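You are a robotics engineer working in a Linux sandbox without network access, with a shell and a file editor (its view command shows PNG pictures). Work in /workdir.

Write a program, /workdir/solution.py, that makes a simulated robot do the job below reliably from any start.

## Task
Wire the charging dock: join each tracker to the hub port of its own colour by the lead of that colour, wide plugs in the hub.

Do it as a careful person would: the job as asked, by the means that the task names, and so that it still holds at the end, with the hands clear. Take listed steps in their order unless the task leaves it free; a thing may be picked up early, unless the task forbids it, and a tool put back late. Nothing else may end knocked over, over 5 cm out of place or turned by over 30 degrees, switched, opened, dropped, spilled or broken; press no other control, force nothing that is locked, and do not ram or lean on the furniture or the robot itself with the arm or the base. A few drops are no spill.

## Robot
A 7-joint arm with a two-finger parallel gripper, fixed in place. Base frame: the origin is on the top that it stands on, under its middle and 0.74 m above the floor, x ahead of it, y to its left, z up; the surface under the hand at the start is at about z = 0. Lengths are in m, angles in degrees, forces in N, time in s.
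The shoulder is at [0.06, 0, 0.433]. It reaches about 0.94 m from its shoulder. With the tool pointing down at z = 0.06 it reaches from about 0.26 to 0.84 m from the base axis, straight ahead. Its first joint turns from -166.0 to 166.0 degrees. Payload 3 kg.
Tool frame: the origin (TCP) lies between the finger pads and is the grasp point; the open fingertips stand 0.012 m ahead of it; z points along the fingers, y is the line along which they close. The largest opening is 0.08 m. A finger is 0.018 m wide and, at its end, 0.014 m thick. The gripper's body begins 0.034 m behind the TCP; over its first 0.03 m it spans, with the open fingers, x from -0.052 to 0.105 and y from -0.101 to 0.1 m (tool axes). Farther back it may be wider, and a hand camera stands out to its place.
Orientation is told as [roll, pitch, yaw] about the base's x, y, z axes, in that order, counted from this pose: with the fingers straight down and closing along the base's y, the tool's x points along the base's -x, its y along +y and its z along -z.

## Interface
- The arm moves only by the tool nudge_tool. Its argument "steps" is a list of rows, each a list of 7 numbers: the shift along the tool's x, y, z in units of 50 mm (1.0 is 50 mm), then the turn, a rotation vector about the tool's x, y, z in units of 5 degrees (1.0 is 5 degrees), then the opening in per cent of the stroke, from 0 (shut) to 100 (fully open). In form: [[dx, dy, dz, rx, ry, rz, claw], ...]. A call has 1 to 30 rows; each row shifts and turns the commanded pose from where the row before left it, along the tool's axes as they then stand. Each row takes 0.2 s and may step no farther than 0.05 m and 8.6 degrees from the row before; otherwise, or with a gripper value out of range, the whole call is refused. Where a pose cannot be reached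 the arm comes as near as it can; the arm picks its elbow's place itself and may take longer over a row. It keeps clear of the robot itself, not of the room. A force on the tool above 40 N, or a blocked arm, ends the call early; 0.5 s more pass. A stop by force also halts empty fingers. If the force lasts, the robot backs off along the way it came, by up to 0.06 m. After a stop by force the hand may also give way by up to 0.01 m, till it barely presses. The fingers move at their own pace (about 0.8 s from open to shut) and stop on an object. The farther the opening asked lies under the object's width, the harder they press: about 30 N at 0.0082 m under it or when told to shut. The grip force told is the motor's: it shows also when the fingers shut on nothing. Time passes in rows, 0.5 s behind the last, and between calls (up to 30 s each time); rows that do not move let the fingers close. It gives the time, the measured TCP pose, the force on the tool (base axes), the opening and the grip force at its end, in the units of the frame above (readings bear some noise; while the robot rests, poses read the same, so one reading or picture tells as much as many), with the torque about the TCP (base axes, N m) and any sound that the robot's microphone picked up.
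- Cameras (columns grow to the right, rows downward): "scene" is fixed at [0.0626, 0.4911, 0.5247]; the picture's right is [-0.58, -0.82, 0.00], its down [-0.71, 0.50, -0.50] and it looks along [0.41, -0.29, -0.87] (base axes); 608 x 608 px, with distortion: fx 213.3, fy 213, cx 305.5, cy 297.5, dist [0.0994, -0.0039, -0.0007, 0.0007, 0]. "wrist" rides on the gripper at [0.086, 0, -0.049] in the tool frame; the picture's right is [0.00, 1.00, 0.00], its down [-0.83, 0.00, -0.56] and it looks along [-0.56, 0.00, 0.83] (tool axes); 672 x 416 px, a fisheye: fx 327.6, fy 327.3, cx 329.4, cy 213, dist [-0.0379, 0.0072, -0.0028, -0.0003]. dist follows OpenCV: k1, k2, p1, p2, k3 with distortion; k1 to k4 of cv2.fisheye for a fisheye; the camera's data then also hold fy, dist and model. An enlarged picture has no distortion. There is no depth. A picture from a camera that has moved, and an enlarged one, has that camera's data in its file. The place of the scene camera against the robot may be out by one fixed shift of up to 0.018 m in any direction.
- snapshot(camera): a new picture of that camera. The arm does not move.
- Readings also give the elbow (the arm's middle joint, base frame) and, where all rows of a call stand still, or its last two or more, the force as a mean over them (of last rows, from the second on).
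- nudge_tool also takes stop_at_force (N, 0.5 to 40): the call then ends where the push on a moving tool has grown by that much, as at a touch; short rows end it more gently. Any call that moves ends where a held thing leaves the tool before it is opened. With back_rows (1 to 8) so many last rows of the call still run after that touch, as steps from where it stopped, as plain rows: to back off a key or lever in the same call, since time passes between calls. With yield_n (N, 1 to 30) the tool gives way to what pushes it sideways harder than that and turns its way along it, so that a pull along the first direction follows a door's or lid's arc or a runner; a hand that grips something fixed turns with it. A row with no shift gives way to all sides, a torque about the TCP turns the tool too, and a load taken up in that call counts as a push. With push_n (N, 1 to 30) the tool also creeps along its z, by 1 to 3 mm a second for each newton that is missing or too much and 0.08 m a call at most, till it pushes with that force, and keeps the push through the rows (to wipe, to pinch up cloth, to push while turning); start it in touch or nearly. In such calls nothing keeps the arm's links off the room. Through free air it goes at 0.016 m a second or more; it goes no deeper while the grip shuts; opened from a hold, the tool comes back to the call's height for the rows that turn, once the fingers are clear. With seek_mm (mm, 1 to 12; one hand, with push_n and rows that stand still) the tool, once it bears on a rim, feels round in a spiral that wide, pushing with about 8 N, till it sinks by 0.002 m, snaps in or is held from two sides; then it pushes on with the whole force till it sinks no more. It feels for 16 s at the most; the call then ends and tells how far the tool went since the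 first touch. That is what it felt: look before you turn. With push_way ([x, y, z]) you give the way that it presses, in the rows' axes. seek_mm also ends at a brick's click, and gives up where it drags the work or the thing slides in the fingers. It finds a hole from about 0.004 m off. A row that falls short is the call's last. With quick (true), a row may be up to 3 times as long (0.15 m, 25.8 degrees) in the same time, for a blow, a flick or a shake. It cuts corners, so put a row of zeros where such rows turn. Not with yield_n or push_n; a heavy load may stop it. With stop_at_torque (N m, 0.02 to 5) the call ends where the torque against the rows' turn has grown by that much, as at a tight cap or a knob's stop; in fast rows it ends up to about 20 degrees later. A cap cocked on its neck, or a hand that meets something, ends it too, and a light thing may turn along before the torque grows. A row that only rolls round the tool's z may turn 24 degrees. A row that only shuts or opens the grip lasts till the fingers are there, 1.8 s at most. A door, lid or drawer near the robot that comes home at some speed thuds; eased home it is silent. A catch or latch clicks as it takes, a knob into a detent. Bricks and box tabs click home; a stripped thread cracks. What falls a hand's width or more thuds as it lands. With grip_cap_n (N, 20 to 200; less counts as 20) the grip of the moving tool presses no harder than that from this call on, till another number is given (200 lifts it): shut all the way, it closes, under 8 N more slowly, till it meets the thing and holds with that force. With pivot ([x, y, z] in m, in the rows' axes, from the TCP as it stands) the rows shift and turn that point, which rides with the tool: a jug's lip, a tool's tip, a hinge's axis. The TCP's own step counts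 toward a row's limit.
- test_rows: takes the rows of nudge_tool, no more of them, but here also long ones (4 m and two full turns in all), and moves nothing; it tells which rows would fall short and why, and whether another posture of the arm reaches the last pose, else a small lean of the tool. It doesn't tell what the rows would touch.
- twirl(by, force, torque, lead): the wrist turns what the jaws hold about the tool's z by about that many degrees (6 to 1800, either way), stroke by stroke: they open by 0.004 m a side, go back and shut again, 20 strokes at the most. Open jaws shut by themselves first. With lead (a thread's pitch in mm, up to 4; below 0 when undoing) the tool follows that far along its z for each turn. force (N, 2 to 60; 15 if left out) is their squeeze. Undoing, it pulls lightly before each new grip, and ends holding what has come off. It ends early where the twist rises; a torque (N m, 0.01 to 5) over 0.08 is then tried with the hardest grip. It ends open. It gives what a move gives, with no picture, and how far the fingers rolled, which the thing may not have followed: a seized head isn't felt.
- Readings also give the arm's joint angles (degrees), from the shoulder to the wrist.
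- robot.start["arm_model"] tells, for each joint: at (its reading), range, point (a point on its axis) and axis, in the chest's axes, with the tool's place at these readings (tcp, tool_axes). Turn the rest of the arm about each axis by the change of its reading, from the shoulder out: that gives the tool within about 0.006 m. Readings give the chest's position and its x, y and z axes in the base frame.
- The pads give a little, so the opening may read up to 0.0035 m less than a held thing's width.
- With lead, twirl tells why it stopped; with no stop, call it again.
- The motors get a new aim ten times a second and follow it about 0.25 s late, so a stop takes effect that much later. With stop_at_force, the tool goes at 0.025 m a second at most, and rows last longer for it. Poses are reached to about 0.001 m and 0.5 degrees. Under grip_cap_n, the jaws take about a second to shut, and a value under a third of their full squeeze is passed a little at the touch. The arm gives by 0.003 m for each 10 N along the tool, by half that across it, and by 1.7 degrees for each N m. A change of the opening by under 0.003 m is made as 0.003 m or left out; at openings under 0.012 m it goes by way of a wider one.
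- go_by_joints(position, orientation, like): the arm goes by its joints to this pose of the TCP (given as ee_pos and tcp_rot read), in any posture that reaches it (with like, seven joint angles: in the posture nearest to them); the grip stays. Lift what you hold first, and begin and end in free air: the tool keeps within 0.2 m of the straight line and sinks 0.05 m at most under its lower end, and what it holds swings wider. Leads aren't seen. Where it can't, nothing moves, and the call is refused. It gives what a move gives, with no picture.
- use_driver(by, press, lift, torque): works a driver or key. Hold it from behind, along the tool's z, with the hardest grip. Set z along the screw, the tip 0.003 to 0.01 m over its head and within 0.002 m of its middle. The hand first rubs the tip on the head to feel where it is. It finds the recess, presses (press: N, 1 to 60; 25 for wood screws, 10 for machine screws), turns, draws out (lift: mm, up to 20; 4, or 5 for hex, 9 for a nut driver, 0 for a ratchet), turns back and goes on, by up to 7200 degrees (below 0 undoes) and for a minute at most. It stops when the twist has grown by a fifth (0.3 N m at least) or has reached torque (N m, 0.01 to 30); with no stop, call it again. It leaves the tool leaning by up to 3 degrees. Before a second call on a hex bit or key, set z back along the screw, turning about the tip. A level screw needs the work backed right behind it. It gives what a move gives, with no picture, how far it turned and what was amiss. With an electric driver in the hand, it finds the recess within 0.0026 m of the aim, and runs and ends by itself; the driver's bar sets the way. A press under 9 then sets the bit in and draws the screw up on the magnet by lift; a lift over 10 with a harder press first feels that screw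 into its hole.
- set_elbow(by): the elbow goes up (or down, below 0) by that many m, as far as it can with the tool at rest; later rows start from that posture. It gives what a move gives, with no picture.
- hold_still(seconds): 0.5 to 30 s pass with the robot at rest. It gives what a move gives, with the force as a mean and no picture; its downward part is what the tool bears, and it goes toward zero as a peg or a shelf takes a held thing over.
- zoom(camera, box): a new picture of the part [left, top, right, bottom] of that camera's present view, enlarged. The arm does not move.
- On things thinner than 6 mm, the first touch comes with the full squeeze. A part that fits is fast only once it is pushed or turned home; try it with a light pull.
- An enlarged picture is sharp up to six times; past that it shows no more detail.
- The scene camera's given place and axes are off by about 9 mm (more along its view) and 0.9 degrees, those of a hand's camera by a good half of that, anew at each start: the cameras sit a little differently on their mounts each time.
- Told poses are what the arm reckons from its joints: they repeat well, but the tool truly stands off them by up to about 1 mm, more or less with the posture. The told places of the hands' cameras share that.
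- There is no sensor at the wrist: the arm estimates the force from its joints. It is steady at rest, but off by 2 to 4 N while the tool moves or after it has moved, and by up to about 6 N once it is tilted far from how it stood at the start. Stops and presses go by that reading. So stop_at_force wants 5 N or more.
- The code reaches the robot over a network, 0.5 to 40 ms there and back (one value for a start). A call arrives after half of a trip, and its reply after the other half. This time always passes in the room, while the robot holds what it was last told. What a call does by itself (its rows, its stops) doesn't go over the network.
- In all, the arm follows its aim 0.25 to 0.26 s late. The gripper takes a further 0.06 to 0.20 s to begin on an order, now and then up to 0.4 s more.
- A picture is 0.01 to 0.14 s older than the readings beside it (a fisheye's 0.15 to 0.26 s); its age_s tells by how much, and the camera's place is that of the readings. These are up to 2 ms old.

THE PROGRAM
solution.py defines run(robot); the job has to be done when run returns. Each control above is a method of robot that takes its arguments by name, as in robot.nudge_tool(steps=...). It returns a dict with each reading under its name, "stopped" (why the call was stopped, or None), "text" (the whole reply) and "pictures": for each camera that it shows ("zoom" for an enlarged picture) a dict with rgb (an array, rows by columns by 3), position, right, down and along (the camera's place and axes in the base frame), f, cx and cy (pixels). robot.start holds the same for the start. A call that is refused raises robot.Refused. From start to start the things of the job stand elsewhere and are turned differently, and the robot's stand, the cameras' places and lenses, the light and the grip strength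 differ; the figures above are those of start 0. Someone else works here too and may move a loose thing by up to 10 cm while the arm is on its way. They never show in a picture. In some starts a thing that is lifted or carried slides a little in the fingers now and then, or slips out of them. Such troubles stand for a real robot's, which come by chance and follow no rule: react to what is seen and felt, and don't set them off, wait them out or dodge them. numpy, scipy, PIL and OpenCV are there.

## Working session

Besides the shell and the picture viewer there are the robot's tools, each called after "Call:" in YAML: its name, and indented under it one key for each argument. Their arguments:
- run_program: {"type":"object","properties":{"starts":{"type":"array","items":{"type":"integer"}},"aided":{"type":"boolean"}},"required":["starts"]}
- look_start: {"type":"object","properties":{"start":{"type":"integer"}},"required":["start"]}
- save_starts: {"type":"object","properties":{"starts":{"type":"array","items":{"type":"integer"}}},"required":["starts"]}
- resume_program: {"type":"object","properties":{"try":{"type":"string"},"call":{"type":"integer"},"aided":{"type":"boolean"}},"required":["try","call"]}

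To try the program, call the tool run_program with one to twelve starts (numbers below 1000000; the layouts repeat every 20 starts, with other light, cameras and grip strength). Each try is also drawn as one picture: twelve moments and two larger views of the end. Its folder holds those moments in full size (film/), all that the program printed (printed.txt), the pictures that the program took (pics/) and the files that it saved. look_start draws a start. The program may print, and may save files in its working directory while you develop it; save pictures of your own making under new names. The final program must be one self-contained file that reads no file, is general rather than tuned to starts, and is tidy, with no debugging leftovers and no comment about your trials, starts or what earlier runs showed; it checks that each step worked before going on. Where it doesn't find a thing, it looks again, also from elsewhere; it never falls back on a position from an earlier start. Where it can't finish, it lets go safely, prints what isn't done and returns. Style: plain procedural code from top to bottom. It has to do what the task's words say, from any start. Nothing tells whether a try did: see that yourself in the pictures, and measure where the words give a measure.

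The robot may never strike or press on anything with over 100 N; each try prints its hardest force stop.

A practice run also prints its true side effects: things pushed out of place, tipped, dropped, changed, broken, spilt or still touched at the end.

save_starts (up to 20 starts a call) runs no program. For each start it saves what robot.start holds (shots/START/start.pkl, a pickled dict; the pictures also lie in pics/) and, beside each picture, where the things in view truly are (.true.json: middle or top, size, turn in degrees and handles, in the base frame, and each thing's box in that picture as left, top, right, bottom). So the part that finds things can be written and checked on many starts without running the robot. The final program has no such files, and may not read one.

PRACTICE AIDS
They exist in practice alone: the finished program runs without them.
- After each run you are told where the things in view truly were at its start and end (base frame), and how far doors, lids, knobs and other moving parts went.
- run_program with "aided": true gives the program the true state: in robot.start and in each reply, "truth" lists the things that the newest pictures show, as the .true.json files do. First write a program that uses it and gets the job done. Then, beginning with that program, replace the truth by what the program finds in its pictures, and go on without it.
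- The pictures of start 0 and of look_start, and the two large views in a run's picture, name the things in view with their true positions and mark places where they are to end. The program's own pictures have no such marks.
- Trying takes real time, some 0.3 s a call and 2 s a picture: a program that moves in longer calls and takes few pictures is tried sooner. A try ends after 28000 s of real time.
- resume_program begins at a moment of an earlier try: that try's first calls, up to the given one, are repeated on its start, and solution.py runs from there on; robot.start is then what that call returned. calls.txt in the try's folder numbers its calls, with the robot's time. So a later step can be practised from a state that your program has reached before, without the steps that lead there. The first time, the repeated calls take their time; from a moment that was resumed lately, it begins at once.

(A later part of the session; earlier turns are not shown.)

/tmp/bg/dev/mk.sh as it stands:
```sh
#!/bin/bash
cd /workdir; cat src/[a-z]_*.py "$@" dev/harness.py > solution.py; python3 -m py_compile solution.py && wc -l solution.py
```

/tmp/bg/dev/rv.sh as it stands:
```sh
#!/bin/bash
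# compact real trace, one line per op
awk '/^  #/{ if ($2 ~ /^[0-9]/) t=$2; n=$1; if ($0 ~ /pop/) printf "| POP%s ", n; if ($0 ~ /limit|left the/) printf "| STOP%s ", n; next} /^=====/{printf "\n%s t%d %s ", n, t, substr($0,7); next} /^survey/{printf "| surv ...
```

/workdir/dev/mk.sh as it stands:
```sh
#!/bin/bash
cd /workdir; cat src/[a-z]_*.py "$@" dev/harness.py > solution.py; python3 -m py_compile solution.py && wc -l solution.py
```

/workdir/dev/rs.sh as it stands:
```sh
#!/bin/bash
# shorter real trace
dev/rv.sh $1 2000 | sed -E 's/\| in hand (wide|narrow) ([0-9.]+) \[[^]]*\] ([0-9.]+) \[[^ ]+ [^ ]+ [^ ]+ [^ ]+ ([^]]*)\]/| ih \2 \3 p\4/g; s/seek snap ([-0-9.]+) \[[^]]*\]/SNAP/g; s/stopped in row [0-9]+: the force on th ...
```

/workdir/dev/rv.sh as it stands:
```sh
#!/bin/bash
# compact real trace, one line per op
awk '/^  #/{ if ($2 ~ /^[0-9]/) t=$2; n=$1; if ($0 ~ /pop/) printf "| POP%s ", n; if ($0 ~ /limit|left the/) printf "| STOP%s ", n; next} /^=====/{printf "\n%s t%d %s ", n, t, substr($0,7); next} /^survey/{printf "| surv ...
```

```bash
cd /workdir; cat /tmp/s23.log; for s in 22 34; do grep -E '^(=====|grip|put down|take failed|pat|Not|All)' /tmp/s23/$s.txt | cut -c1-70 | tr '\n' '|' | sed 's/=====/\n/g' | cut -c1-200; done; cat dev/fv.sh
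```

```text
34 OK   ops 15 pops 0 t 324 hard 10 cpu 231
22 OK   ops 16 pops 0 t 337 hard 12 cpu 348
28 OK   ops 22 pops 0 t 425 hard 35 cpu 376
20 OK   ops 18 pops 0 t 346 hard 25 cpu 315

 0 green narrow 1.0 [-69.   86.5] -34 False -0.41|grip body at 0 tilt 25 turn 0 roll 0 open 18 run-in 0 out [0. 0.] pric|
 1 green wide 1.0 [-37.5  44.5] 52 False 0.37|grip body at 0 tilt 14 turn 0 roll -11 open 22 run-in 0 out [0. 0.] pr|
 2 red wide 1.0 [134.1 167.5] -1 False 0.45|grip collar at -23 tilt 7 turn 0 roll 0 open 22 run-in 35 out [ 1. 52.|take failed 2.9|
 3 red wide 1.0 [133.9 167.7] -1 False 0.43|grip cord at -36 tilt 7 turn 0 roll 0 open 12 run-in 0 out [ 1. 60.] p|put down [220. 100.] 34|
 4 red wide 0.99 [214.4 103. ] 19 False 0.45|grip collar at -23 tilt 7 turn 0 roll 0 open 12 run-in -2 out [0. 0.] |
 5 red narrow 0.84 [-80.3  65. ] -19 False -0.3|grip body at -3 tilt 14 turn 0 roll 8 open 18 run-in 34 out [11. 32.] |take failed 10.3|
 6 red narrow 0.84 [-79.8  60.8] -20 False -0.31|grip cord at -20 tilt 7 turn 0 roll 0 open 12 run-in 0 out [21. 56.] p|put down [-95. 145.] 0|
 7 red narrow 0.82 [-97.6 140.2] -15 False -0.19|grip body at 0 tilt 14 turn 0 roll 0 open 18 run-in 0 out [0. 0.] pric|
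 8 yellow wide 1.0 [165.4  19.7] -5 False 0.38|grip collar at -23 tilt 7 turn 0 roll 0 open 12 run-in -2 out [0. 8.] |put down [250.  60.] 0|
 9 yellow narrow 0.9 [95.1 29.8] -17 False -0.42|grip cord at -28 tilt 7 turn 0 roll 0 open 12 run-in 0 out [18. 57.] p|put down [145. 100.] -17|
 10 yellow narrow 1.0 [143.7  99. ] -21 False -0.5|grip body at 0 tilt 14 turn 0 roll 0 open 18 run-in 0 out [0. 0.] pric|
 11 yellow wide 1.0 [252.4  55.1] 17 False 0.44|grip collar at -23 tilt 7 turn 0 roll 0 open 12 run-in -2 out [0. 0.] |
 12 blue wide 1.0 [-123.3   51.4] 5 False 0.44|grip body at 0 tilt 14 turn 0 roll 0 open 22 run-in 0 out [0. 0.] pric|
 13 blue narrow 0.99 [-191.4   20.2] -23 False -0.41|grip body at 0 tilt 25 turn 0 roll 8 open 18 run-in 0 out [0. 3.] pric|
 14 white wide 0.82 [-211.1   79.3] 10 False 0.2|grip collar at -24 tilt 7 turn 8 roll 0 open 15 run-in -2 out [-8. 44.|
 15 white narrow 0.9 [-202.4   53. ] -57 False -0.34|grip body at 0 tilt 25 turn 10 roll 8 open 22 run-in 0 out [0. 0.] pri|All five leads are plugged in.|

 0 green narrow 1.0 [-72.3  83.6] 0 False -0.5|grip body at 0 tilt 25 turn 0 roll 0 open 18 run-in 0 out [0. 0.] pric|
 1 green wide 1.0 [-21.7  76.2] 62 False 0.34|grip body at 0 tilt 14 turn 0 roll -8 open 22 run-in 0 out [0. 0.] pri|
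 2 yellow wide 1.0 [145.6  30. ] -9 False 0.44|grip body at 0 tilt 14 turn 0 roll 0 open 22 run-in 0 out [0. 0.] pric|put down [250.  60.] 0|
 3 yellow narrow 0.99 [94.4 35.7] -18 False -0.38|grip body at 0 tilt 25 turn 0 roll 0 open 18 run-in 0 out [0. 0.] pric|
 4 yellow narrow proud|
 5 yellow narrow proud|
 6 yellow wide 1.0 [259.5  45.3] 10 False 0.45|grip body at 0 tilt 14 turn 0 roll 0 open 22 run-in 0 out [0. 0.] pric|
 7 blue wide 1.0 [-103.5   55.3] -11 False 0.44|grip body at 0 tilt 14 turn 0 roll 0 open 22 run-in 0 out [0. 0.] pric|
 8 blue narrow 1.0 [-172.    19.6] -8 False -0.5|grip body at 0 tilt 25 turn 0 roll 0 open 18 run-in 0 out [0. 5.] pric|
 9 blue narrow proud|
 10 red narrow 0.99 [130.9 120.1] -4 False -0.41|grip body at 0 tilt 14 turn 0 roll 0 open 18 run-in 0 out [ 1. 17.] pr|
 11 red wide 1.0 [200.3 107.5] 46 False 0.33|grip collar at -23 tilt 7 turn 0 roll 0 open 12 run-in -2 out [0. 0.] |
 12 white wide 0.95 [-245.4  126.4] 34 False 0.44|grip collar at -23 tilt 7 turn 0 roll 0 open 12 run-in -2 out [0. 0.] |
 13 white narrow 0.62 [-228.4   66.9] -66 False -0.06|grip cord at -56 tilt 7 turn 4 roll 0 open 12 run-in 0 out [54. 26.] p|put down [-170.   60.] -52|
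 14 white narrow 0.73 [-164.5   54.8] -42 False 0.02|grip body at 0 tilt 14 turn 0 roll 8 open 18 run-in 0 out [0. 0.] pric|All five leads are plugged in.|
#!/bin/bash
# compact stand-in trace
grep -v '^  #' $1/$2.txt | grep -v '^in hand\|^seek snap\|^{\|^survey\|^seat' | awk '/^=====/{printf "\n%s ", substr($0,7); next}{printf "| %s ", $0}' | sed 's/  */ /g; s/ False//; s/step \[-\?0. -\?0.\] //; s/out \[-\?0. -\?0.\] //; s/ refused 0//; s/run-in 0 //; s/roll 0 //; s/turn 0 //' | cut -c1-${3:-230}; echo
```

```bash
cd /workdir; cp -r src dev/src_023; dev/mk.sh
```

```text
1609 solution.py
```

Call:
run_program:
  starts: [122,134,138,120,136,135,128,133,131,130]
  aided: true

```text
start 122: the program ran to its end; ended at 846 s after 570 calls; force stops 1, the hardest at 47 N; side effects: none; picture: runs/023_start122/film.png
truly, at the start (base frame, m): red lead middle [0.381, 0.537, 0.0]; wide red plug middle [0.411, 0.438, 0.005], turned -180.0 degrees; narrow red plug middle [0.351, 0.439, 0.005], turned -180.0 degrees; yellow lead middle [0.427, 0.41, 0.004]; wide yellow plug middle [0.441, 0.309, 0.005], turned 171.0 degrees; narrow yellow plug middle [0.382, 0.319, 0.005], turned 171.0 degrees; green lead middle [0.283, 0.427, 0.002]; wide green plug middle [0.25, 0.329, 0.005], turned 145.0 degrees; narrow green plug middle [0.202, 0.364, 0.005], turned 145.0 degrees; blue lead middle [0.11, 0.455, 0.002]; wide blue plug middle [0.143, 0.356, 0.005], turned -179.0 degrees; narrow blue plug middle [0.083, 0.356, 0.005], turned -179.0 degrees; white lead middle [0.012, 0.473, 0.002]; wide white plug middle [0.046, 0.375, 0.005], turned -178.0 degrees; narrow white plug middle [-0.014, 0.374, 0.005], turned -178.0 degrees
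truly, at the end (base frame, m): red lead middle [0.32, 0.364, 0.023]; wide red plug middle [0.246, 0.285, 0.034], turned 179.0 degrees; narrow red plug middle [0.393, 0.286, 0.034], turned -179.0 degrees; yellow lead middle [0.371, 0.357, 0.02]; wide yellow plug middle [0.275, 0.285, 0.033], turned 180.0 degrees; narrow yellow plug middle [0.463, 0.287, 0.033], turned -173.0 degrees; green lead middle [0.116, 0.37, 0.016]; wide green plug middle [0.215, 0.286, 0.033], turned -175.0 degrees; narrow green plug middle [0.013, 0.286, 0.034], turned 179.0 degrees; blue lead middle [0.265, 0.407, 0.017]; wide blue plug middle [0.333, 0.285, 0.034], turned -179.0 degrees; narrow blue plug middle [0.278, 0.439, 0.009], turned 162.0 degrees; white lead middle [0.198, 0.367, 0.022]; wide white plug middle [0.305, 0.285, 0.034], turned 178.0 degrees; narrow white plug middle [0.086, 0.286, 0.034], turned 178.0 degrees; cooler middle [-0.158, 0.443, 0.053], turned 180.0 degrees
Not done: these plugs are not in their ports: narrow blue
real s 4528 cpu 144.2

start 134: the program ran to its end; ended at 374 s after 233 calls; force stops 0; side effects: none; picture: runs/023_start134/film.png
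truly, at the start (base frame, m): red lead middle [0.543, 0.496, 0.003]; wide red plug middle [0.57, 0.395, 0.005], turned 178.0 degrees; narrow red plug middle [0.51, 0.399, 0.005], turned 178.0 degrees; yellow lead middle [0.508, 0.408, 0.002]; wide yellow plug middle [0.529, 0.306, 0.005], turned 175.0 degrees; narrow yellow plug middle [0.469, 0.313, 0.005], turned 175.0 degrees; green lead middle [0.336, 0.452, 0.002]; wide green plug middle [0.366, 0.352, 0.005], turned 180.0 degrees; narrow green plug middle [0.306, 0.353, 0.005], turned 180.0 degrees; blue lead middle [0.26, 0.431, 0.002]; wide blue plug middle [0.27, 0.327, 0.005], turned 169.0 degrees; narrow blue plug middle [0.212, 0.34, 0.005], turned 169.0 degrees; white lead middle [0.046, 0.461, 0.002]; wide white plug middle [0.128, 0.398, 0.005], turned -144.0 degrees; narrow white plug middle [0.079, 0.364, 0.005], turned -144.0 degrees
truly, at the end (base frame, m): red lead middle [0.42, 0.363, 0.021]; wide red plug middle [0.346, 0.284, 0.034], turned 180.0 degrees; narrow red plug middle [0.492, 0.286, 0.034], turned -178.0 degrees; yellow lead middle [0.471, 0.356, 0.019]; wide yellow plug middle [0.376, 0.285, 0.033], turned 179.0 degrees; narrow yellow plug middle [0.563, 0.286, 0.033], turned -175.0 degrees; green lead middle [0.219, 0.37, 0.018]; wide green plug middle [0.316, 0.285, 0.034], turned -177.0 degrees; narrow green plug middle [0.114, 0.286, 0.034], turned 177.0 degrees; blue lead middle [0.334, 0.372, 0.02]; wide blue plug middle [0.432, 0.285, 0.034], turned -178.0 degrees; narrow blue plug middle [0.257, 0.286, 0.034], turned 178.0 degrees; white lead middle [0.301, 0.364, 0.017]; wide white plug middle [0.404, 0.284, 0.034], turned -180.0 degrees; narrow white plug middle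 [0.185, 0.286, 0.034], turned 180.0 degrees; cooler middle [-0.058, 0.443, 0.053], turned 180.0 degrees
All five leads are plugged in.
real s 2397 cpu 65.1

start 138: the program ran to its end; ended at 372 s after 234 calls; force stops 0; side effects: none; picture: runs/023_start138/film.png
truly, at the start (base frame, m): red lead middle [0.468, 0.53, 0.001]; wide red plug middle [0.504, 0.432, 0.005], turned -177.0 degrees; narrow red plug middle [0.444, 0.431, 0.005], turned -177.0 degrees; yellow lead middle [0.518, 0.409, 0.004]; wide yellow plug middle [0.5, 0.308, 0.005], turned 152.0 degrees; narrow yellow plug middle [0.448, 0.336, 0.005], turned 152.0 degrees; green lead middle [0.299, 0.459, 0.002]; wide green plug middle [0.367, 0.38, 0.005], turned -155.0 degrees; narrow green plug middle [0.312, 0.358, 0.005], turned -157.0 degrees; blue lead middle [0.226, 0.482, 0.003]; wide blue plug middle [0.253, 0.38, 0.005], turned -179.0 degrees; narrow blue plug middle [0.207, 0.387, 0.005], turned -176.0 degrees; white lead middle [0.138, 0.481, 0.002]; wide white plug middle [0.148, 0.376, 0.005], turned 174.0 degrees; narrow white plug middle [0.091, 0.392, 0.005], turned 166.0 degrees; cooler middle [-0.058, 0.443, 0.053], turned 180.0 degrees
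truly, at the end (base frame, m): red lead middle [0.419, 0.364, 0.019]; wide red plug middle [0.346, 0.285, 0.034], turned 179.0 degrees; narrow red plug middle [0.493, 0.287, 0.033], turned -179.0 degrees; yellow lead middle [0.482, 0.367, 0.018]; wide yellow plug middle [0.375, 0.285, 0.034], turned 179.0 degrees; narrow yellow plug middle [0.564, 0.286, 0.033], turned 2.0 degrees; green lead middle [0.219, 0.369, 0.018]; wide green plug middle [0.316, 0.285, 0.034], turned -178.0 degrees; narrow green plug middle [0.113, 0.286, 0.034], turned 180.0 degrees; blue lead middle [0.338, 0.372, 0.019]; wide blue plug middle [0.433, 0.284, 0.034], turned -180.0 degrees; narrow blue plug middle [0.258, 0.286, 0.034], turned 179.0 degrees; white lead middle [0.295, 0.367, 0.022]; wide white plug middle [0.404, 0.284, 0.034], turned -180.0 degrees; narrow white plug middle [0.185, 0.286, 0.034], turned 180.0 degrees; cooler middle [-0.058, 0.443, 0.053], turned 180.0 degrees
All five leads are plugged in.
real s 2300 cpu 60.2

start 120: the program ran to its end; ended at 503 s after 310 calls; force stops 0; side effects: none; picture: runs/023_start120/film.png
truly, at the start (base frame, m): red lead middle [0.527, 0.468, 0.002]; wide red plug middle [0.518, 0.364, 0.005], turned 158.0 degrees; narrow red plug middle [0.463, 0.388, 0.005], turned 158.0 degrees; yellow lead middle [0.43, 0.399, 0.002]; wide yellow plug middle [0.417, 0.294, 0.005], turned 153.0 degrees; narrow yellow plug middle [0.364, 0.322, 0.005], turned 153.0 degrees; green lead middle [0.208, 0.436, 0.002]; wide green plug middle [0.264, 0.346, 0.005], turned -163.0 degrees; narrow green plug middle [0.205, 0.336, 0.005], turned -166.0 degrees; blue lead middle [0.127, 0.479, 0.002]; wide blue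 plug middle [0.142, 0.379, 0.005], turned 173.0 degrees; narrow blue plug middle [0.095, 0.383, 0.005], turned 172.0 degrees; white lead middle [0.001, 0.424, 0.002]; wide white plug middle [0.04, 0.328, 0.005], turned -175.0 degrees; narrow white plug middle [-0.02, 0.324, 0.005], turned -175.0 degrees; cooler middle [-0.158, 0.443, 0.053], turned 180.0 degrees
truly, at the end (base frame, m): red lead middle [0.32, 0.363, 0.02]; wide red plug middle [0.246, 0.285, 0.034], turned 180.0 degrees; narrow red plug middle [0.392, 0.286, 0.034], turned -177.0 degrees; yellow lead middle [0.37, 0.352, 0.019]; wide yellow plug middle [0.275, 0.284, 0.034], turned 180.0 degrees; narrow yellow plug middle [0.465, 0.286, 0.034], turned -180.0 degrees; green lead middle [0.136, 0.361, 0.02]; wide green plug middle [0.217, 0.285, 0.034], turned -179.0 degrees; narrow green plug middle [0.013, 0.286, 0.034], turned 178.0 degrees; blue lead middle [0.216, 0.358, 0.023]; wide blue plug middle [0.333, 0.284, 0.034], turned 180.0 degrees; narrow blue plug middle [0.157, 0.286, 0.034], turned 180.0 degrees; white lead middle [0.197, 0.365, 0.018]; wide white plug middle [0.304, 0.285, 0.034], turned -179.0 degrees; narrow white plug middle [0.085, 0.286, 0.034], turned 180.0 degrees; cooler middle [-0.158, 0.443, 0.053], turned 180.0 degrees
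All five leads are plugged in.
real s 2911 cpu 88.4

start 136: the program ran to its end; ended at 413 s after 260 calls; force stops 1, the hardest at 40 N; side effects: none; picture: runs/023_start136/film.png
truly, at the start (base frame, m): red lead middle [0.571, 0.475, 0.002]; wide red plug middle [0.604, 0.376, 0.005], turned -179.0 degrees; narrow red plug middle [0.544, 0.376, 0.005], turned -179.0 degrees; yellow lead middle [0.498, 0.401, 0.002]; wide yellow plug middle [0.51, 0.298, 0.005], turned 170.0 degrees; narrow yellow plug middle [0.451, 0.309, 0.005], turned 170.0 degrees; green lead middle [0.354, 0.394, 0.002]; wide green plug middle [0.381, 0.294, 0.005], turned 179.0 degrees; narrow green plug middle [0.321, 0.296, 0.005], turned 179.0 degrees; blue lead middle [0.276, 0.395, 0.002]; wide blue plug middle [0.285, 0.292, 0.005], turned 168.0 degrees; narrow blue plug middle [0.227, 0.305, 0.005], turned 168.0 degrees; white lead middle [0.046, 0.445, 0.002]; wide white plug middle [0.11, 0.363, 0.005], turned -159.0 degrees; narrow white plug middle [0.054, 0.342, 0.005], turned -159.0 degrees
truly, at the end (base frame, m): red lead middle [0.42, 0.363, 0.02]; wide red plug middle [0.346, 0.284, 0.034], turned 180.0 degrees; narrow red plug middle [0.492, 0.286, 0.034], turned -178.0 degrees; yellow lead middle [0.471, 0.351, 0.016]; wide yellow plug middle [0.376, 0.285, 0.033], turned 176.0 degrees; narrow yellow plug middle [0.564, 0.286, 0.034], turned -178.0 degrees; green lead middle [0.218, 0.369, 0.014]; wide green plug middle [0.317, 0.285, 0.034], turned -179.0 degrees; narrow green plug middle [0.114, 0.286, 0.033], turned 178.0 degrees; blue lead middle [0.341, 0.369, 0.015]; wide blue plug middle [0.433, 0.285, 0.034], turned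 -180.0 degrees; narrow blue plug middle [0.258, 0.286, 0.033], turned 179.0 degrees; white lead middle [0.296, 0.367, 0.023]; wide white plug middle [0.404, 0.284, 0.034], turned -180.0 degrees; narrow white plug middle [0.185, 0.286, 0.035], turned 180.0 degrees; cooler middle [-0.058, 0.443, 0.053], turned 180.0 degrees
All five leads are plugged in.
real s 2487 cpu 71.0

start 135: the program ran to its end; ended at 488 s after 292 calls; force stops 1, the hardest at 40 N; side effects: none; picture: runs/023_start135/film.png
truly, at the start (base frame, m): red lead middle [0.517, 0.436, 0.002]; wide red plug middle [0.568, 0.345, 0.005], turned -167.0 degrees; narrow red plug middle [0.509, 0.333, 0.005], turned -167.0 degrees; yellow lead middle [0.411, 0.396, 0.002]; wide yellow plug middle [0.465, 0.307, 0.005], turned -164.0 degrees; narrow yellow plug middle [0.407, 0.292, 0.005], turned -166.0 degrees; green lead middle [0.331, 0.413, 0.002]; wide green plug middle [0.344, 0.309, 0.005], turned 167.0 degrees; narrow green plug middle [0.285, 0.322, 0.005], turned 169.0 degrees; blue lead middle [0.193, 0.42, 0.002]; wide blue plug middle [0.233, 0.324, 0.005], turned -175.0 degrees; narrow blue plug middle [0.173, 0.319, 0.005], turned -175.0 degrees; white lead middle [0.116, 0.479, 0.002]; wide white plug middle [0.1, 0.376, 0.005], turned 154.0 degrees; narrow white plug middle [0.046, 0.403, 0.005], turned 154.0 degrees; cooler middle [-0.108, 0.443, 0.053], turned 180.0 degrees
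truly, at the end (base frame, m): red lead middle [0.371, 0.363, 0.02]; wide red plug middle [0.297, 0.285, 0.034], turned 178.0 degrees; narrow red plug middle [0.443, 0.286, 0.034], turned -180.0 degrees; yellow lead middle [0.417, 0.353, 0.02]; wide yellow plug middle [0.325, 0.285, 0.035], turned 180.0 degrees; narrow yellow plug middle [0.514, 0.286, 0.034], turned -178.0 degrees; green lead middle [0.181, 0.362, 0.019]; wide green plug middle [0.267, 0.285, 0.034], turned 179.0 degrees; narrow green plug middle [0.063, 0.286, 0.034], turned 179.0 degrees; blue lead middle [0.293, 0.374, 0.016]; wide blue plug middle [0.383, 0.285, 0.033], turned -179.0 degrees; narrow blue plug middle [0.208, 0.286, 0.033], turned 178.0 degrees; white lead middle [0.236, 0.364, 0.022]; wide white plug middle [0.353, 0.285, 0.035], turned -177.0 degrees; narrow white plug middle [0.136, 0.286, 0.034], turned 177.0 degrees; cooler middle [-0.108, 0.443, 0.053], turned 180.0 degrees
All five leads are plugged in.
real s 2889 cpu 80.4

start 128: the program ran to its end; ended at 587 s after 371 calls; force stops 2, the hardest at 40 N; side effects: none; picture: runs/023_start128/film.png
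truly, at the start (base frame, m): red lead middle [0.373, 0.466, 0.002]; wide red plug middle [0.419, 0.372, 0.005], turned -170.0 degrees; narrow red plug middle [0.36, 0.364, 0.005], turned -170.0 degrees; yellow lead middle [0.275, 0.438, 0.002]; wide yellow plug middle [0.297, 0.337, 0.005], turned 175.0 degrees; narrow yellow plug middle [0.238, 0.343, 0.005], turned 175.0 degrees; green lead middle [0.333, 0.357, 0.007]; wide green plug middle [0.372, 0.262, 0.005], turned -177.0 degrees; narrow green plug middle [0.312, 0.26, 0.005], turned -177.0 degrees; blue lead middle [0.155, 0.432, 0.002]; wide blue plug middle [0.155, 0.328, 0.005], turned 163.0 degrees; narrow blue plug middle [0.098, 0.347, 0.005], turned 163.0 degrees; white lead middle [-0.017, 0.366, 0.002]; wide white plug middle [0.047, 0.284, 0.005], turned -159.0 degrees; narrow white plug middle [-0.01, 0.264, 0.005], turned -159.0 degrees
truly, at the end (base frame, m): red lead middle [0.321, 0.312, 0.018]; wide red plug middle [0.246, 0.235, 0.033], turned 180.0 degrees; narrow red plug middle [0.393, 0.236, 0.034], turned -180.0 degrees; yellow lead middle [0.368, 0.308, 0.025]; wide yellow plug middle [0.275, 0.234, 0.034], turned 180.0 degrees; narrow yellow plug middle [0.464, 0.236, 0.034], turned -177.0 degrees; green lead middle [0.139, 0.309, 0.021]; wide green plug middle [0.218, 0.235, 0.034], turned 178.0 degrees; narrow green plug middle [0.014, 0.236, 0.034], turned 176.0 degrees; blue lead middle [0.225, 0.308, 0.02]; wide blue plug middle [0.332, 0.235, 0.034], turned -177.0 degrees; narrow blue plug middle [0.156, 0.236, 0.033], turned -176.0 degrees; white lead middle [0.245, 0.346, 0.015]; wide white plug middle [0.303, 0.235, 0.034], turned -178.0 degrees; narrow white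 plug middle [0.135, 0.285, 0.008], turned 138.0 degrees
Not done: these plugs are not in their ports: narrow white
real s 3052 cpu 152.0

start 133: the program ran to its end; ended at 353 s after 228 calls; force stops 1, the hardest at 51 N; side effects: none; picture: runs/023_start133/film.png
truly, at the start (base frame, m): red lead middle [0.45, 0.506, 0.002]; wide red plug middle [0.509, 0.421, 0.005], turned -164.0 degrees; narrow red plug middle [0.452, 0.403, 0.005], turned -164.0 degrees; yellow lead middle [0.416, 0.515, 0.003]; wide yellow plug middle [0.4, 0.409, 0.005], turned 156.0 degrees; narrow yellow plug middle [0.348, 0.441, 0.005], turned 156.0 degrees; green lead middle [0.399, 0.416, 0.004]; wide green plug middle [0.446, 0.328, 0.005], turned -164.0 degrees; narrow green plug middle [0.388, 0.313, 0.005], turned -164.0 degrees; blue lead middle [0.232, 0.458, 0.002]; wide blue plug middle [0.275, 0.363, 0.005], turned -171.0 degrees; narrow blue plug middle [0.217, 0.357, 0.005], turned -175.0 degrees; white lead middle [0.181, 0.479, 0.004]; wide white plug middle [0.164, 0.376, 0.005], turned 154.0 degrees; narrow white plug middle [0.111, 0.404, 0.005], turned 154.0 degrees
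truly, at the end (base frame, m): red lead middle [0.42, 0.363, 0.02]; wide red plug middle [0.346, 0.284, 0.034], turned 180.0 degrees; narrow red plug middle [0.492, 0.286, 0.034], turned -178.0 degrees; yellow lead middle [0.464, 0.371, 0.02]; wide yellow plug middle [0.375, 0.285, 0.034], turned -1.0 degrees; narrow yellow plug middle [0.564, 0.286, 0.033], turned -179.0 degrees; green lead middle [0.233, 0.364, 0.018]; wide green plug middle [0.317, 0.285, 0.034], turned -180.0 degrees; narrow green plug middle [0.114, 0.286, 0.034], turned 177.0 degrees; blue lead middle [0.343, 0.373, 0.019]; wide blue plug middle [0.433, 0.285, 0.034], turned -180.0 degrees; narrow blue plug middle [0.257, 0.286, 0.034], turned 179.0 degrees; white lead middle [0.289, 0.365, 0.022]; wide white plug middle [0.404, 0.284, 0.034], turned -180.0 degrees; narrow white plug middle [0.185, 0.286, 0.034], turned -180.0 degrees; cooler middle [-0.058, 0.443, 0.053], turned 180.0 degrees
All five leads are plugged in.
real s 2116 cpu 63.9

start 131: the program ran to its end; ended at 408 s after 264 calls; force stops 2, the hardest at 42 N; side effects: none; picture: runs/023_start131/film.png
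truly, at the start (base frame, m): red lead middle [0.579, 0.464, 0.002]; wide red plug middle [0.617, 0.367, 0.005], turned -176.0 degrees; narrow red plug middle [0.557, 0.364, 0.005], turned -176.0 degrees; yellow lead middle [0.346, 0.518, 0.002]; wide yellow plug middle [0.403, 0.431, 0.005], turned -164.0 degrees; narrow yellow plug middle [0.345, 0.415, 0.005], turned -164.0 degrees; green lead middle [0.432, 0.417, 0.004]; wide green plug middle [0.469, 0.32, 0.005], turned -178.0 degrees; narrow green plug middle [0.409, 0.319, 0.005], turned -178.0 degrees; blue lead middle [0.186, 0.418, 0.002]; wide blue plug middle [0.258, 0.342, 0.005], turned -154.0 degrees; narrow blue plug middle [0.203, 0.317, 0.005], turned -154.0 degrees; white lead middle [0.073, 0.415, 0.002]; wide white plug middle [0.125, 0.324, 0.005], turned -167.0 degrees; narrow white plug middle [0.066, 0.312, 0.005], turned -167.0 degrees; cooler middle [-0.059, 0.443, 0.053], turned -180.0 degrees
truly, at the end (base frame, m): red lead middle [0.418, 0.364, 0.019]; wide red plug middle [0.346, 0.285, 0.034], turned 180.0 degrees; narrow red plug middle [0.492, 0.287, 0.033], turned -176.0 degrees; yellow lead middle [0.467, 0.357, 0.023]; wide yellow plug middle [0.375, 0.285, 0.034], turned 179.0 degrees; narrow yellow plug middle [0.564, 0.286, 0.034], turned -176.0 degrees; green lead middle [0.218, 0.37, 0.016]; wide green plug middle [0.317, 0.285, 0.034], turned -179.0 degrees; narrow green plug middle [0.114, 0.286, 0.034], turned 178.0 degrees; blue lead middle [0.334, 0.371, 0.019]; wide blue plug middle [0.433, 0.286, 0.033], turned 179.0 degrees; narrow blue plug middle [0.257, 0.286, 0.034], turned 180.0 degrees; white lead middle [0.303, 0.365, 0.016]; wide white plug middle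 [0.404, 0.285, 0.034], turned -179.0 degrees; narrow white plug middle [0.185, 0.286, 0.032], turned 180.0 degrees; cooler middle [-0.059, 0.443, 0.053], turned -180.0 degrees
All five leads are plugged in.
real s 2451 cpu 70.4

start 130: the program ran to its end; ended at 389 s after 250 calls; force stops 2, the hardest at 40 N; side effects: none; picture: runs/023_start130/film.png
truly, at the start (base frame, m): red lead middle [0.599, 0.448, 0.002]; wide red plug middle [0.572, 0.347, 0.005], turned 148.0 degrees; narrow red plug middle [0.522, 0.38, 0.005], turned 148.0 degrees; yellow lead middle [0.457, 0.48, 0.002]; wide yellow plug middle [0.467, 0.376, 0.005], turned 169.0 degrees; narrow yellow plug middle [0.408, 0.389, 0.005], turned 169.0 degrees; green lead middle [0.366, 0.363, 0.003]; wide green plug middle [0.442, 0.295, 0.005], turned 169.0 degrees; narrow green plug middle [0.383, 0.308, 0.005], turned 169.0 degrees; blue lead middle [0.329, 0.463, 0.002]; wide blue plug middle [0.344, 0.36, 0.005], turned 171.0 degrees; narrow blue plug middle [0.285, 0.37, 0.005], turned 171.0 degrees; white lead middle [0.08, 0.46, 0.002]; wide white plug middle [0.131, 0.369, 0.005], turned -167.0 degrees; narrow white plug middle [0.072, 0.357, 0.005], turned -167.0 degrees
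truly, at the end (base frame, m): red lead middle [0.42, 0.363, 0.02]; wide red plug middle [0.346, 0.284, 0.034], turned 180.0 degrees; narrow red plug middle [0.493, 0.286, 0.034], turned -179.0 degrees; yellow lead middle [0.47, 0.354, 0.019]; wide yellow plug middle [0.375, 0.286, 0.034], turned 180.0 degrees; narrow yellow plug middle [0.565, 0.286, 0.033], turned -179.0 degrees; green lead middle [0.193, 0.359, 0.018]; wide green plug middle [0.317, 0.285, 0.034], turned -179.0 degrees; narrow green plug middle [0.113, 0.286, 0.034], turned 179.0 degrees; blue lead middle [0.346, 0.374, 0.017]; wide blue plug middle [0.433, 0.284, 0.034], turned -180.0 degrees; narrow blue plug middle [0.257, 0.286, 0.034], turned 180.0 degrees; white lead middle [0.294, 0.367, 0.022]; wide white plug middle [0.404, 0.284, 0.034], turned -180.0 degrees; narrow white plug middle [0.185, 0.286, 0.034], turned 180.0 degrees; cooler middle [-0.058, 0.443, 0.053], turned 180.0 degrees
All five leads are plugged in.
real s 2362 cpu 70.0
```

```bash
cd /workdir; dev/rs.sh runs/023_start122 300 | cut -c1-270; dev/rs.sh runs/023_start128 300 | cut -c1-270
```

```text
#22 t28 green narrow 0.97 [-74.2 92.3] -35 -0.52 | grip body at 0 tilt 25 open 18 price 0.05 | ih 0.77 0.87 p239.5 | SNAP | s 0.77 -1.8 -19.4 
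#36 t53 green wide 0.93 [-40.5 53.9] 52 0.49 | grip body at 0 tilt 14 roll -8 open 22 price 0.24 | ih 0.78 0.85 p-93.6 | seek 9.9 [0.0006, -0.0004, -0.0012] | press False False 0.015 [1.0, 0.5, -0.1] | short 8.5 | ih 0.87 0.95 p-90.4 | seek 3.0 [0.0009, -0.0063, -0.0027
#62 t118 yellow wide 0.95 [165.1 37.7] -9 0.41 | grip body at 0 tilt 14 open 22 price 0.00 | put down [250. 60.] 0 
#73 t135 yellow narrow 0.9 [106.1 46.8] -9 -0.37 | grip body at 0 tilt 14 open 18 price 0.00 | ih 0.82 0.77 p-47.1 | press False True 0.0116 [-0.7, 14.8, -1.5] | s 0.8 0.8 10.3 
#89 t158 yellow wide 0.92 [248.7 62.4] 11 0.48 | grip body at 0 tilt 14 open 22 price 0.00 | ih 0.86 0.88 p4.9 | press True True 0.0152 [-1.5, 14.1, 0.7] | s 0.81 0.2 0.2 
#105 t182 red wide 0.98 [136.1 166.8] 0 0.42 | grip collar at -23 tilt 7 open 12 run-in -1 price 0.50 | ih 0.86 0.85 p-13.9 | ih 0.64 0.68 p176.6 | press True True 0.0048 [-1.9, 25.8, -0.4] | s 0.8 -1.3 -1.4 
#122 t206 red narrow 0.94 [43.3 146.5] 117 -0.47 | grip body at 0 tilt 14 open 18 price 0.00 | ih 0.83 0.77 p-31.3 | press False True 0.0116 [-1.1, 16.2, -2.3] | short 1.1 | press True False 0.0042 [0.5, -1.2, 1.9] | s 0.71 -0.7 5.3 
#140 t238 white narrow 0.94 [-289. 101.6] 2 -0.38 | grip body at 0 tilt 25 open 18 price 0.27 | ih 0.97 0.97 p-83.1 | press False True 0.0116 [-3.9, 16.5, -6.2] | s 0.97 -0.7 0.4 
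#156 t262 white wide 0.96 [-221.3 79.6] -44 0.35 | grip cord at -84 tilt 7 turn 32 open 12 out [35. 49.] price 4.63 | arch 0.97 [0. -0. 3.] | put down [-260. 120.] -52 
#173 t290 white wide 0.97 [-182.2 117.3] -20 0.32 | grip cord at -20 tilt 7 turn 13 open 12 out [18. 57.] price 3.67 | arch 0.96 [0. 0. 1.] | put down [-50. 100.] 34 
#188 t316 white wide 0.81 [-52.1 106.7] 34 0.3 | grip collar at -23 tilt 7 open 12 run-in -2 price 0.63 | ih 1.02 1.01 p-70.9 | press True True 0.0046 [-2.6, 25.9, 0.5] | s 0.97 -0.9 -0.2 
#205 t341 blue wide 0.73 [-132.4 84.7] 2 0.15 | grip collar at -23 tilt 7 open 22 run-in 36 out [-2. 53.] price 2.94 | take failed 0.2 0.0048 | POP#214 | STOP#214 
#215 t357 blue wide 0.93 [-130.1 100.9] 7 0.48 | grip any at 0 tilt 7 open 22 price 3.14 | put down [-110. 60.] 0 | s 0.8 0. -208.1 | s 0.04 -3.7 14.1 | s 0.89 0.3 89.4 | s 0.75 -1.2 -2.1 | s 0.72 -0.5 79.3 | s 0.79 0.1 -2.4 | s 0.66 -1.1 6. | s 0.7 0.7 123.1 | s 0.76 -
#238 t395 green narrow proud | press True 0.0048 [0.0, 35.2, -1.0] | s 0.77 -1.4 -17. 
#251 t410 blue wide 0.98 [-110.4 56.6] 0 0.45 | grip collar at -23 tilt 7 open 12 run-in -2 price 1.44 | ih 0.9 0.9 p-44.7 | ih 0.65 0.69 p138. | press True True 0.0046 [-1.7, 26.8, 0.5] | s 0.73 -0.2 -2.7 
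#268 t436 white narrow 0.95 [-156.6 48.4] -18 -0.5 | grip body at -3 tilt 25 open 18 run-in 14 price 1.98 | take failed 3.1 
#274 t447 white narrow 0.92 [-157.6 47.5] -17 -0.36 | grip body at -2 tilt 35 open 18 run-in 14 price 3.75 | ih 0.99 0.9 p44.1 | press False True 0.0116 [-0.4, 15.3, -2.3] | short 1.1 | press True True 0.004 [0.6, 31.4, 1.1] | s 0.94 -1.5 -9.7 
#294 t473 blue narrow 0.88 [-206.4 52.9] -65 -0.33 | grip any at 20 tilt 7 roll 11 open 18 price 3.70 | put down [-110. 60.] -34 
#305 t491 blue narrow 0.9 [-119.4 53.5] -23 -0.28 | grip body at 0 tilt 25 open 18 price 0.05 | ih 0.56 0.89 p-317. | put down [-95. 170.] -34 
#320 t511 blue narrow 0.57 [-91.9 239.6] 177 True -0.45 | grip cord at -68 tilt 7 turn 27 open 12 out [7. -60.] price 4.47 refused 2 | arch 0.01 [0. -0. 1.] | take failed 4.8 
#330 t531 blue narrow 0.73 [-148.8 201.6] -40 True -0.61 | grip any at 10 tilt 7 open 15 price 3.26 refused 2 | put down [-35. 170.] -17 
#345 t549 blue narrow 0.7 [-54.5 187.7] -46 True -0.32 | grip any at 0 tilt 7 open 15 price 3.27 refused 2 | put down [-5. 145.] 0 
#360 t567 blue narrow 0.71 [-31.8 167.7] -55 True -0.4 | grip any at 10 tilt 7 open 15 price 4.61 refused 1 | put down [-5. 145.] 0 
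#374 t587 blue narrow 0.74 [-29.2 164.] -48 True -0.48 | grip any at 10 tilt 7 open 15 price 3.34 refused 2 | put down [-110. 170.] -52 
#387 t604 blue narrow 0.73 [-112. 166.2] -12 True 0.1 | grip any at 10 tilt 30 open 15 out [2. 9.] price 4.13 refused 2 | put down [-20. 170.] -17 
#401 t622 blue narrow 0.71 [-37.2 178.3] -51 True -0.13 | grip any at 10 tilt 7 turn -15 open 21 price 4.72 refused 1 | put down [-20. 145.] 0 
#415 t642 blue narrow 0.74 [-42.9 165.5] -41 True -0.13 | grip any at 0 tilt 7 open 15 price 3.83 refused 2 | put down [-5. 145.] 0 
#430 t661 blue narrow 0.75 [-31.8 163.] -49 True -0.28 | grip any at 20 tilt 7 turn 14 open 21 price 3.81 refused 2 | put down [-5. 145.] 0 
#445 t681 blue narrow 0.74 [-27.6 161.1] -50 True -0.27 | grip any at 10 tilt 30 turn 15 open 21 price 3.75 refused 2 | put down [-65. 100.] -17 
#460 t699 blue narrow 0.68 [-68.8 124.9] -23 True -0.17 | grip any at -12 tilt 7 turn 14 open 21 out [13. 31.] price 5.55 | put down [-20. 170.] -17 
#474 t719 blue narrow 0.78 [-52.6 144.9] -39 True -0.29 | grip any at 0 tilt 7 turn 14 open 21 out [9. 11.] price 3.86 refused 2 | put down [-5. 145.] 0 
#488 t737 blue narrow 0.8 [-26. 151.6] -22 True -0.29 | grip any at -12 tilt 7 turn -14 open 21 price 4.24 refused 2 | put down [-65. 100.] -17 
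#501 t754 blue narrow 0.64 [-67.5 114.9] -40 True -0.19 | grip any at 0 tilt 30 open 15 price 5.36 | put down [-20. 145.] 0 
#512 t770 blue narrow 0.79 [-31. 147.1] -10 True -0.3 | grip any at 0 tilt 7 turn -14 open 21 price 3.37 refused 2 | put down [10. 170.] 0 
#525 t786 blue narrow 0.81 [-8.8 164.1] -8 True -0.28 | grip any at 20 tilt 7 open 15 price 3.56 refused 2 | put down [-65. 100.] -17 
#538 t802 blue narrow 0.72 [-64.4 107.5] -20 True -0.24 | grip any at 0 tilt 7 open 15 out [8. 22.] price 7.17 refused 2 | put down [-20. 145.] 0 
#552 t820 blue narrow 0.83 [-24.5 146.7] -11 True -0.31 | grip any at 10 tilt 30 turn -14 open 21 price 4.02 refused 1 | put down [10. 170.] 0 | s 0.67 -1.1 27.5 | s 0.69 0.6 118.6 | s 0.84 -1.4 4.3 | s 0.92 0.6 72.4 | s 0.75 -1.2 -11.2 | s 0.67 -0.8 10.9 | s 0.8 -0.2 -


#22 t29 green narrow 0.97 [36.8 37.2] 3 -0.49 | grip body at 0 tilt 25 open 18 price 0.05 | ih 0.93 0.95 p-27.3 | press True True 0.0116 [-1.6, 14.3, -4.9] | s 0.67 -0.6 -33.7 | survey 
#45 t64 green wide 0.98 [-46.7 71.9] 48 0.53 | grip body at 0 tilt 25 roll -4 open 22 price 0.17 | ih 0.84 0.93 p-64.2 | SNAP | s 0.82 -1.8 -1.3 
#59 t90 yellow wide 0.88 [6.8 113.8] -6 0.34 | grip body at -3 tilt 14 turn -10 open 26 run-in 34 out [3. 33.] price 2.69 | ih 0.2 0.48 p-100.3 | put down [40. 60.] 0 | STOP#71 
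#76 t114 yellow wide 0.88 [41.7 88.7] -3 0.36 | grip collar at -23 tilt 7 open 12 run-in -2 price 0.50 | ih 0.91 0.91 p26.6 | ih 0.54 0.62 p96.7 | press True True 0.0048 [-3.4, 29.2, -0.2] | s 0.61 -0.2 -0.7 
#92 t135 yellow narrow 0.85 [-56.1 109.7] -42 -0.36 | grip body at 0 tilt 14 open 18 price 0.00 | ih 0.81 0.82 p28.2 | press False True 0.0116 [0.6, 16.4, -1.8] | short 1.8 | press True True 0.0044 [-1.4, 29.1, 1.0] | s 0.54 0.9 33.1 
#113 t167 red narrow 0.9 [127.3 136.4] 37 -0.31 | grip collar at -23 tilt 7 open 12 run-in -2 out [-14. 19.] price 0.50 | take failed 7.4 
#119 t178 red narrow 0.9 [127.4 136.5] 37 -0.31 | grip collar at -24 tilt 7 turn 8 open 15 run-in -2 out [-14. 19.] price 2.78 | ih 0.54 0.63 p-220.9 | ih 0.9 0.92 p4. | press True True 0.0048 [-2.8, 26.2, 1.8] | s 0.57 -1.7 21.6 
#136 t203 red wide 0.95 [194.2 125.4] 51 0.55 | grip collar at -23 tilt 7 open 12 run-in -2 price 0.50 | ih 0.92 0.91 p-13. | press True True 0.0052 [-4.7, 30.3, 0.7] | s 0.62 -1. 2.1 
#154 t231 blue wide 0.88 [-119.3 107.6] -16 0.33 | grip body at 0 tilt 25 turn -10 open 26 price 0.44 | ih 0.95 0.96 p-8.4 | press False True 0.0152 [-3.2, 19.2, 0.1] | short 2.0 | press True False 0.004 [-0.5, -0.1, 0.9] | s 0.66 -0.8 19.3 
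#175 t265 blue narrow 0.93 [-220.2 103.9] -68 -0.46 | grip body at 0 tilt 25 open 18 price 0.05 | STOP#178 | ih 0.87 0.94 p-33.5 | press True True 0.0116 [-2.7, 15.2, -0.3] | s 0.5 -1.1 18.9 
#192 t292 white wide 0.74 [-227.4 63.2] 21 0.39 | grip cord at -20 tilt 7 open 12 out [-22. 56.] price 3.67 | arch 0.93 [-0. 0. 1.] | put down [-215. 170.] 0 
#207 t316 white wide 0.79 [-207.3 164.3] 12 0.25 | grip collar at -23 tilt 7 open 12 run-in -1 price 0.50 | ih 1.02 1.06 p-25.5 | ih 0.82 0.86 p-98.7 | press True True 0.0048 [-3.2, 28.5, 0.1] | s 0.97 -1.6 -0.1 | s 0.64 -1.9 -65. | s 0.53 0.5 -15.3 | s 0.73 -1. 10.6 | 
#232 t357 white narrow 0.79 [-205.4 81.] -61 True -0.28 
#234 t360 white narrow 0.79 [-205.4 80.9] -61 True -0.29 | grip cord at -152 tilt 7 turn -27 open 12 price 5.75 | arch 0.63 [0. 0. 3.] | put down [-155. 60.] -52 
#252 t389 white narrow 0.49 [-14. 49.] 168 0.06 
#254 t394 white narrow 0.0 [40.8 49.4] -180 0.0 
#260 t402 white narrow 0.57 [12.6 40.1] 173 -0.16 
#262 t407 white narrow 0.0 [40.6 49.5] -180 0.0 
#268 t416 white narrow 0.62 [13.1 40.5] 173 -0.3 
#274 t424 white narrow 0.53 [-12.8 51.1] 155 -0.12 
#280 t433 white narrow 0.55 [33.1 97.2] 17 True -0.1 | grip cord at -36 tilt 20 turn 4 open 12 out [-14. 58.] price 4.07 | arch 0.83 [-1. -3. 9.] | take failed 0.8 0.0024 
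#295 t456 white narrow 0.49 [9.3 41.3] 175 0.12 
#301 t465 white narrow 0.54 [-18.6 20.] -1 True 0.04 
#303 t469 white narrow 0.0 [40.9 49.3] -180 0.0 
#307 t475 white narrow 0.52 [-46.2 34.1] -180 0.04 
#309 t479 white narrow 0.0 [40.9 49.4] -180 0.0 
#315 t487 white narrow 0.55 [-46.4 34.4] -179 0.06 | grip any at 20 tilt 30 turn 165 open 24 out [0. 9.] price 26.33 refused 1 | take failed 20.6 
#321 t497 white narrow 0.0 [29.7 132.1] -180 0.0 
#323 t501 white narrow 0.62 [-155.6 106.5] -61 -0.16 | grip cord at -28 tilt 7 open 12 out [53. 29.] price 8.51 | arch 0.89 [0. 0. 3.] | take failed 5.1 0.0 
#333 t518 white narrow 0.6 [-156.9 106.7] -60 -0.12 | grip cord at -84 tilt 7 turn 13 open 12 out [51. 31.] price 7.74 | arch 0.95 [0. 0. 3.] | put down [-170. 60.] -52 
#350 t546 white narrow 0.76 [-183.4 112.6] -74 -0.24 | grip cord at -32 tilt 7 turn 27 open 18 out [57. 18.] price 5.45 | arch 0.91 [-0. -0. 5.] | put down [-155. 60.] -34 | s 0.7 -0.2 -70.9 | s 0.63 -0.2 40.7 | s 0.76 -1.1 41.8 | s 0.87 -0.8 -52.5 | s 0.75 -0.5 1.2 | s
```

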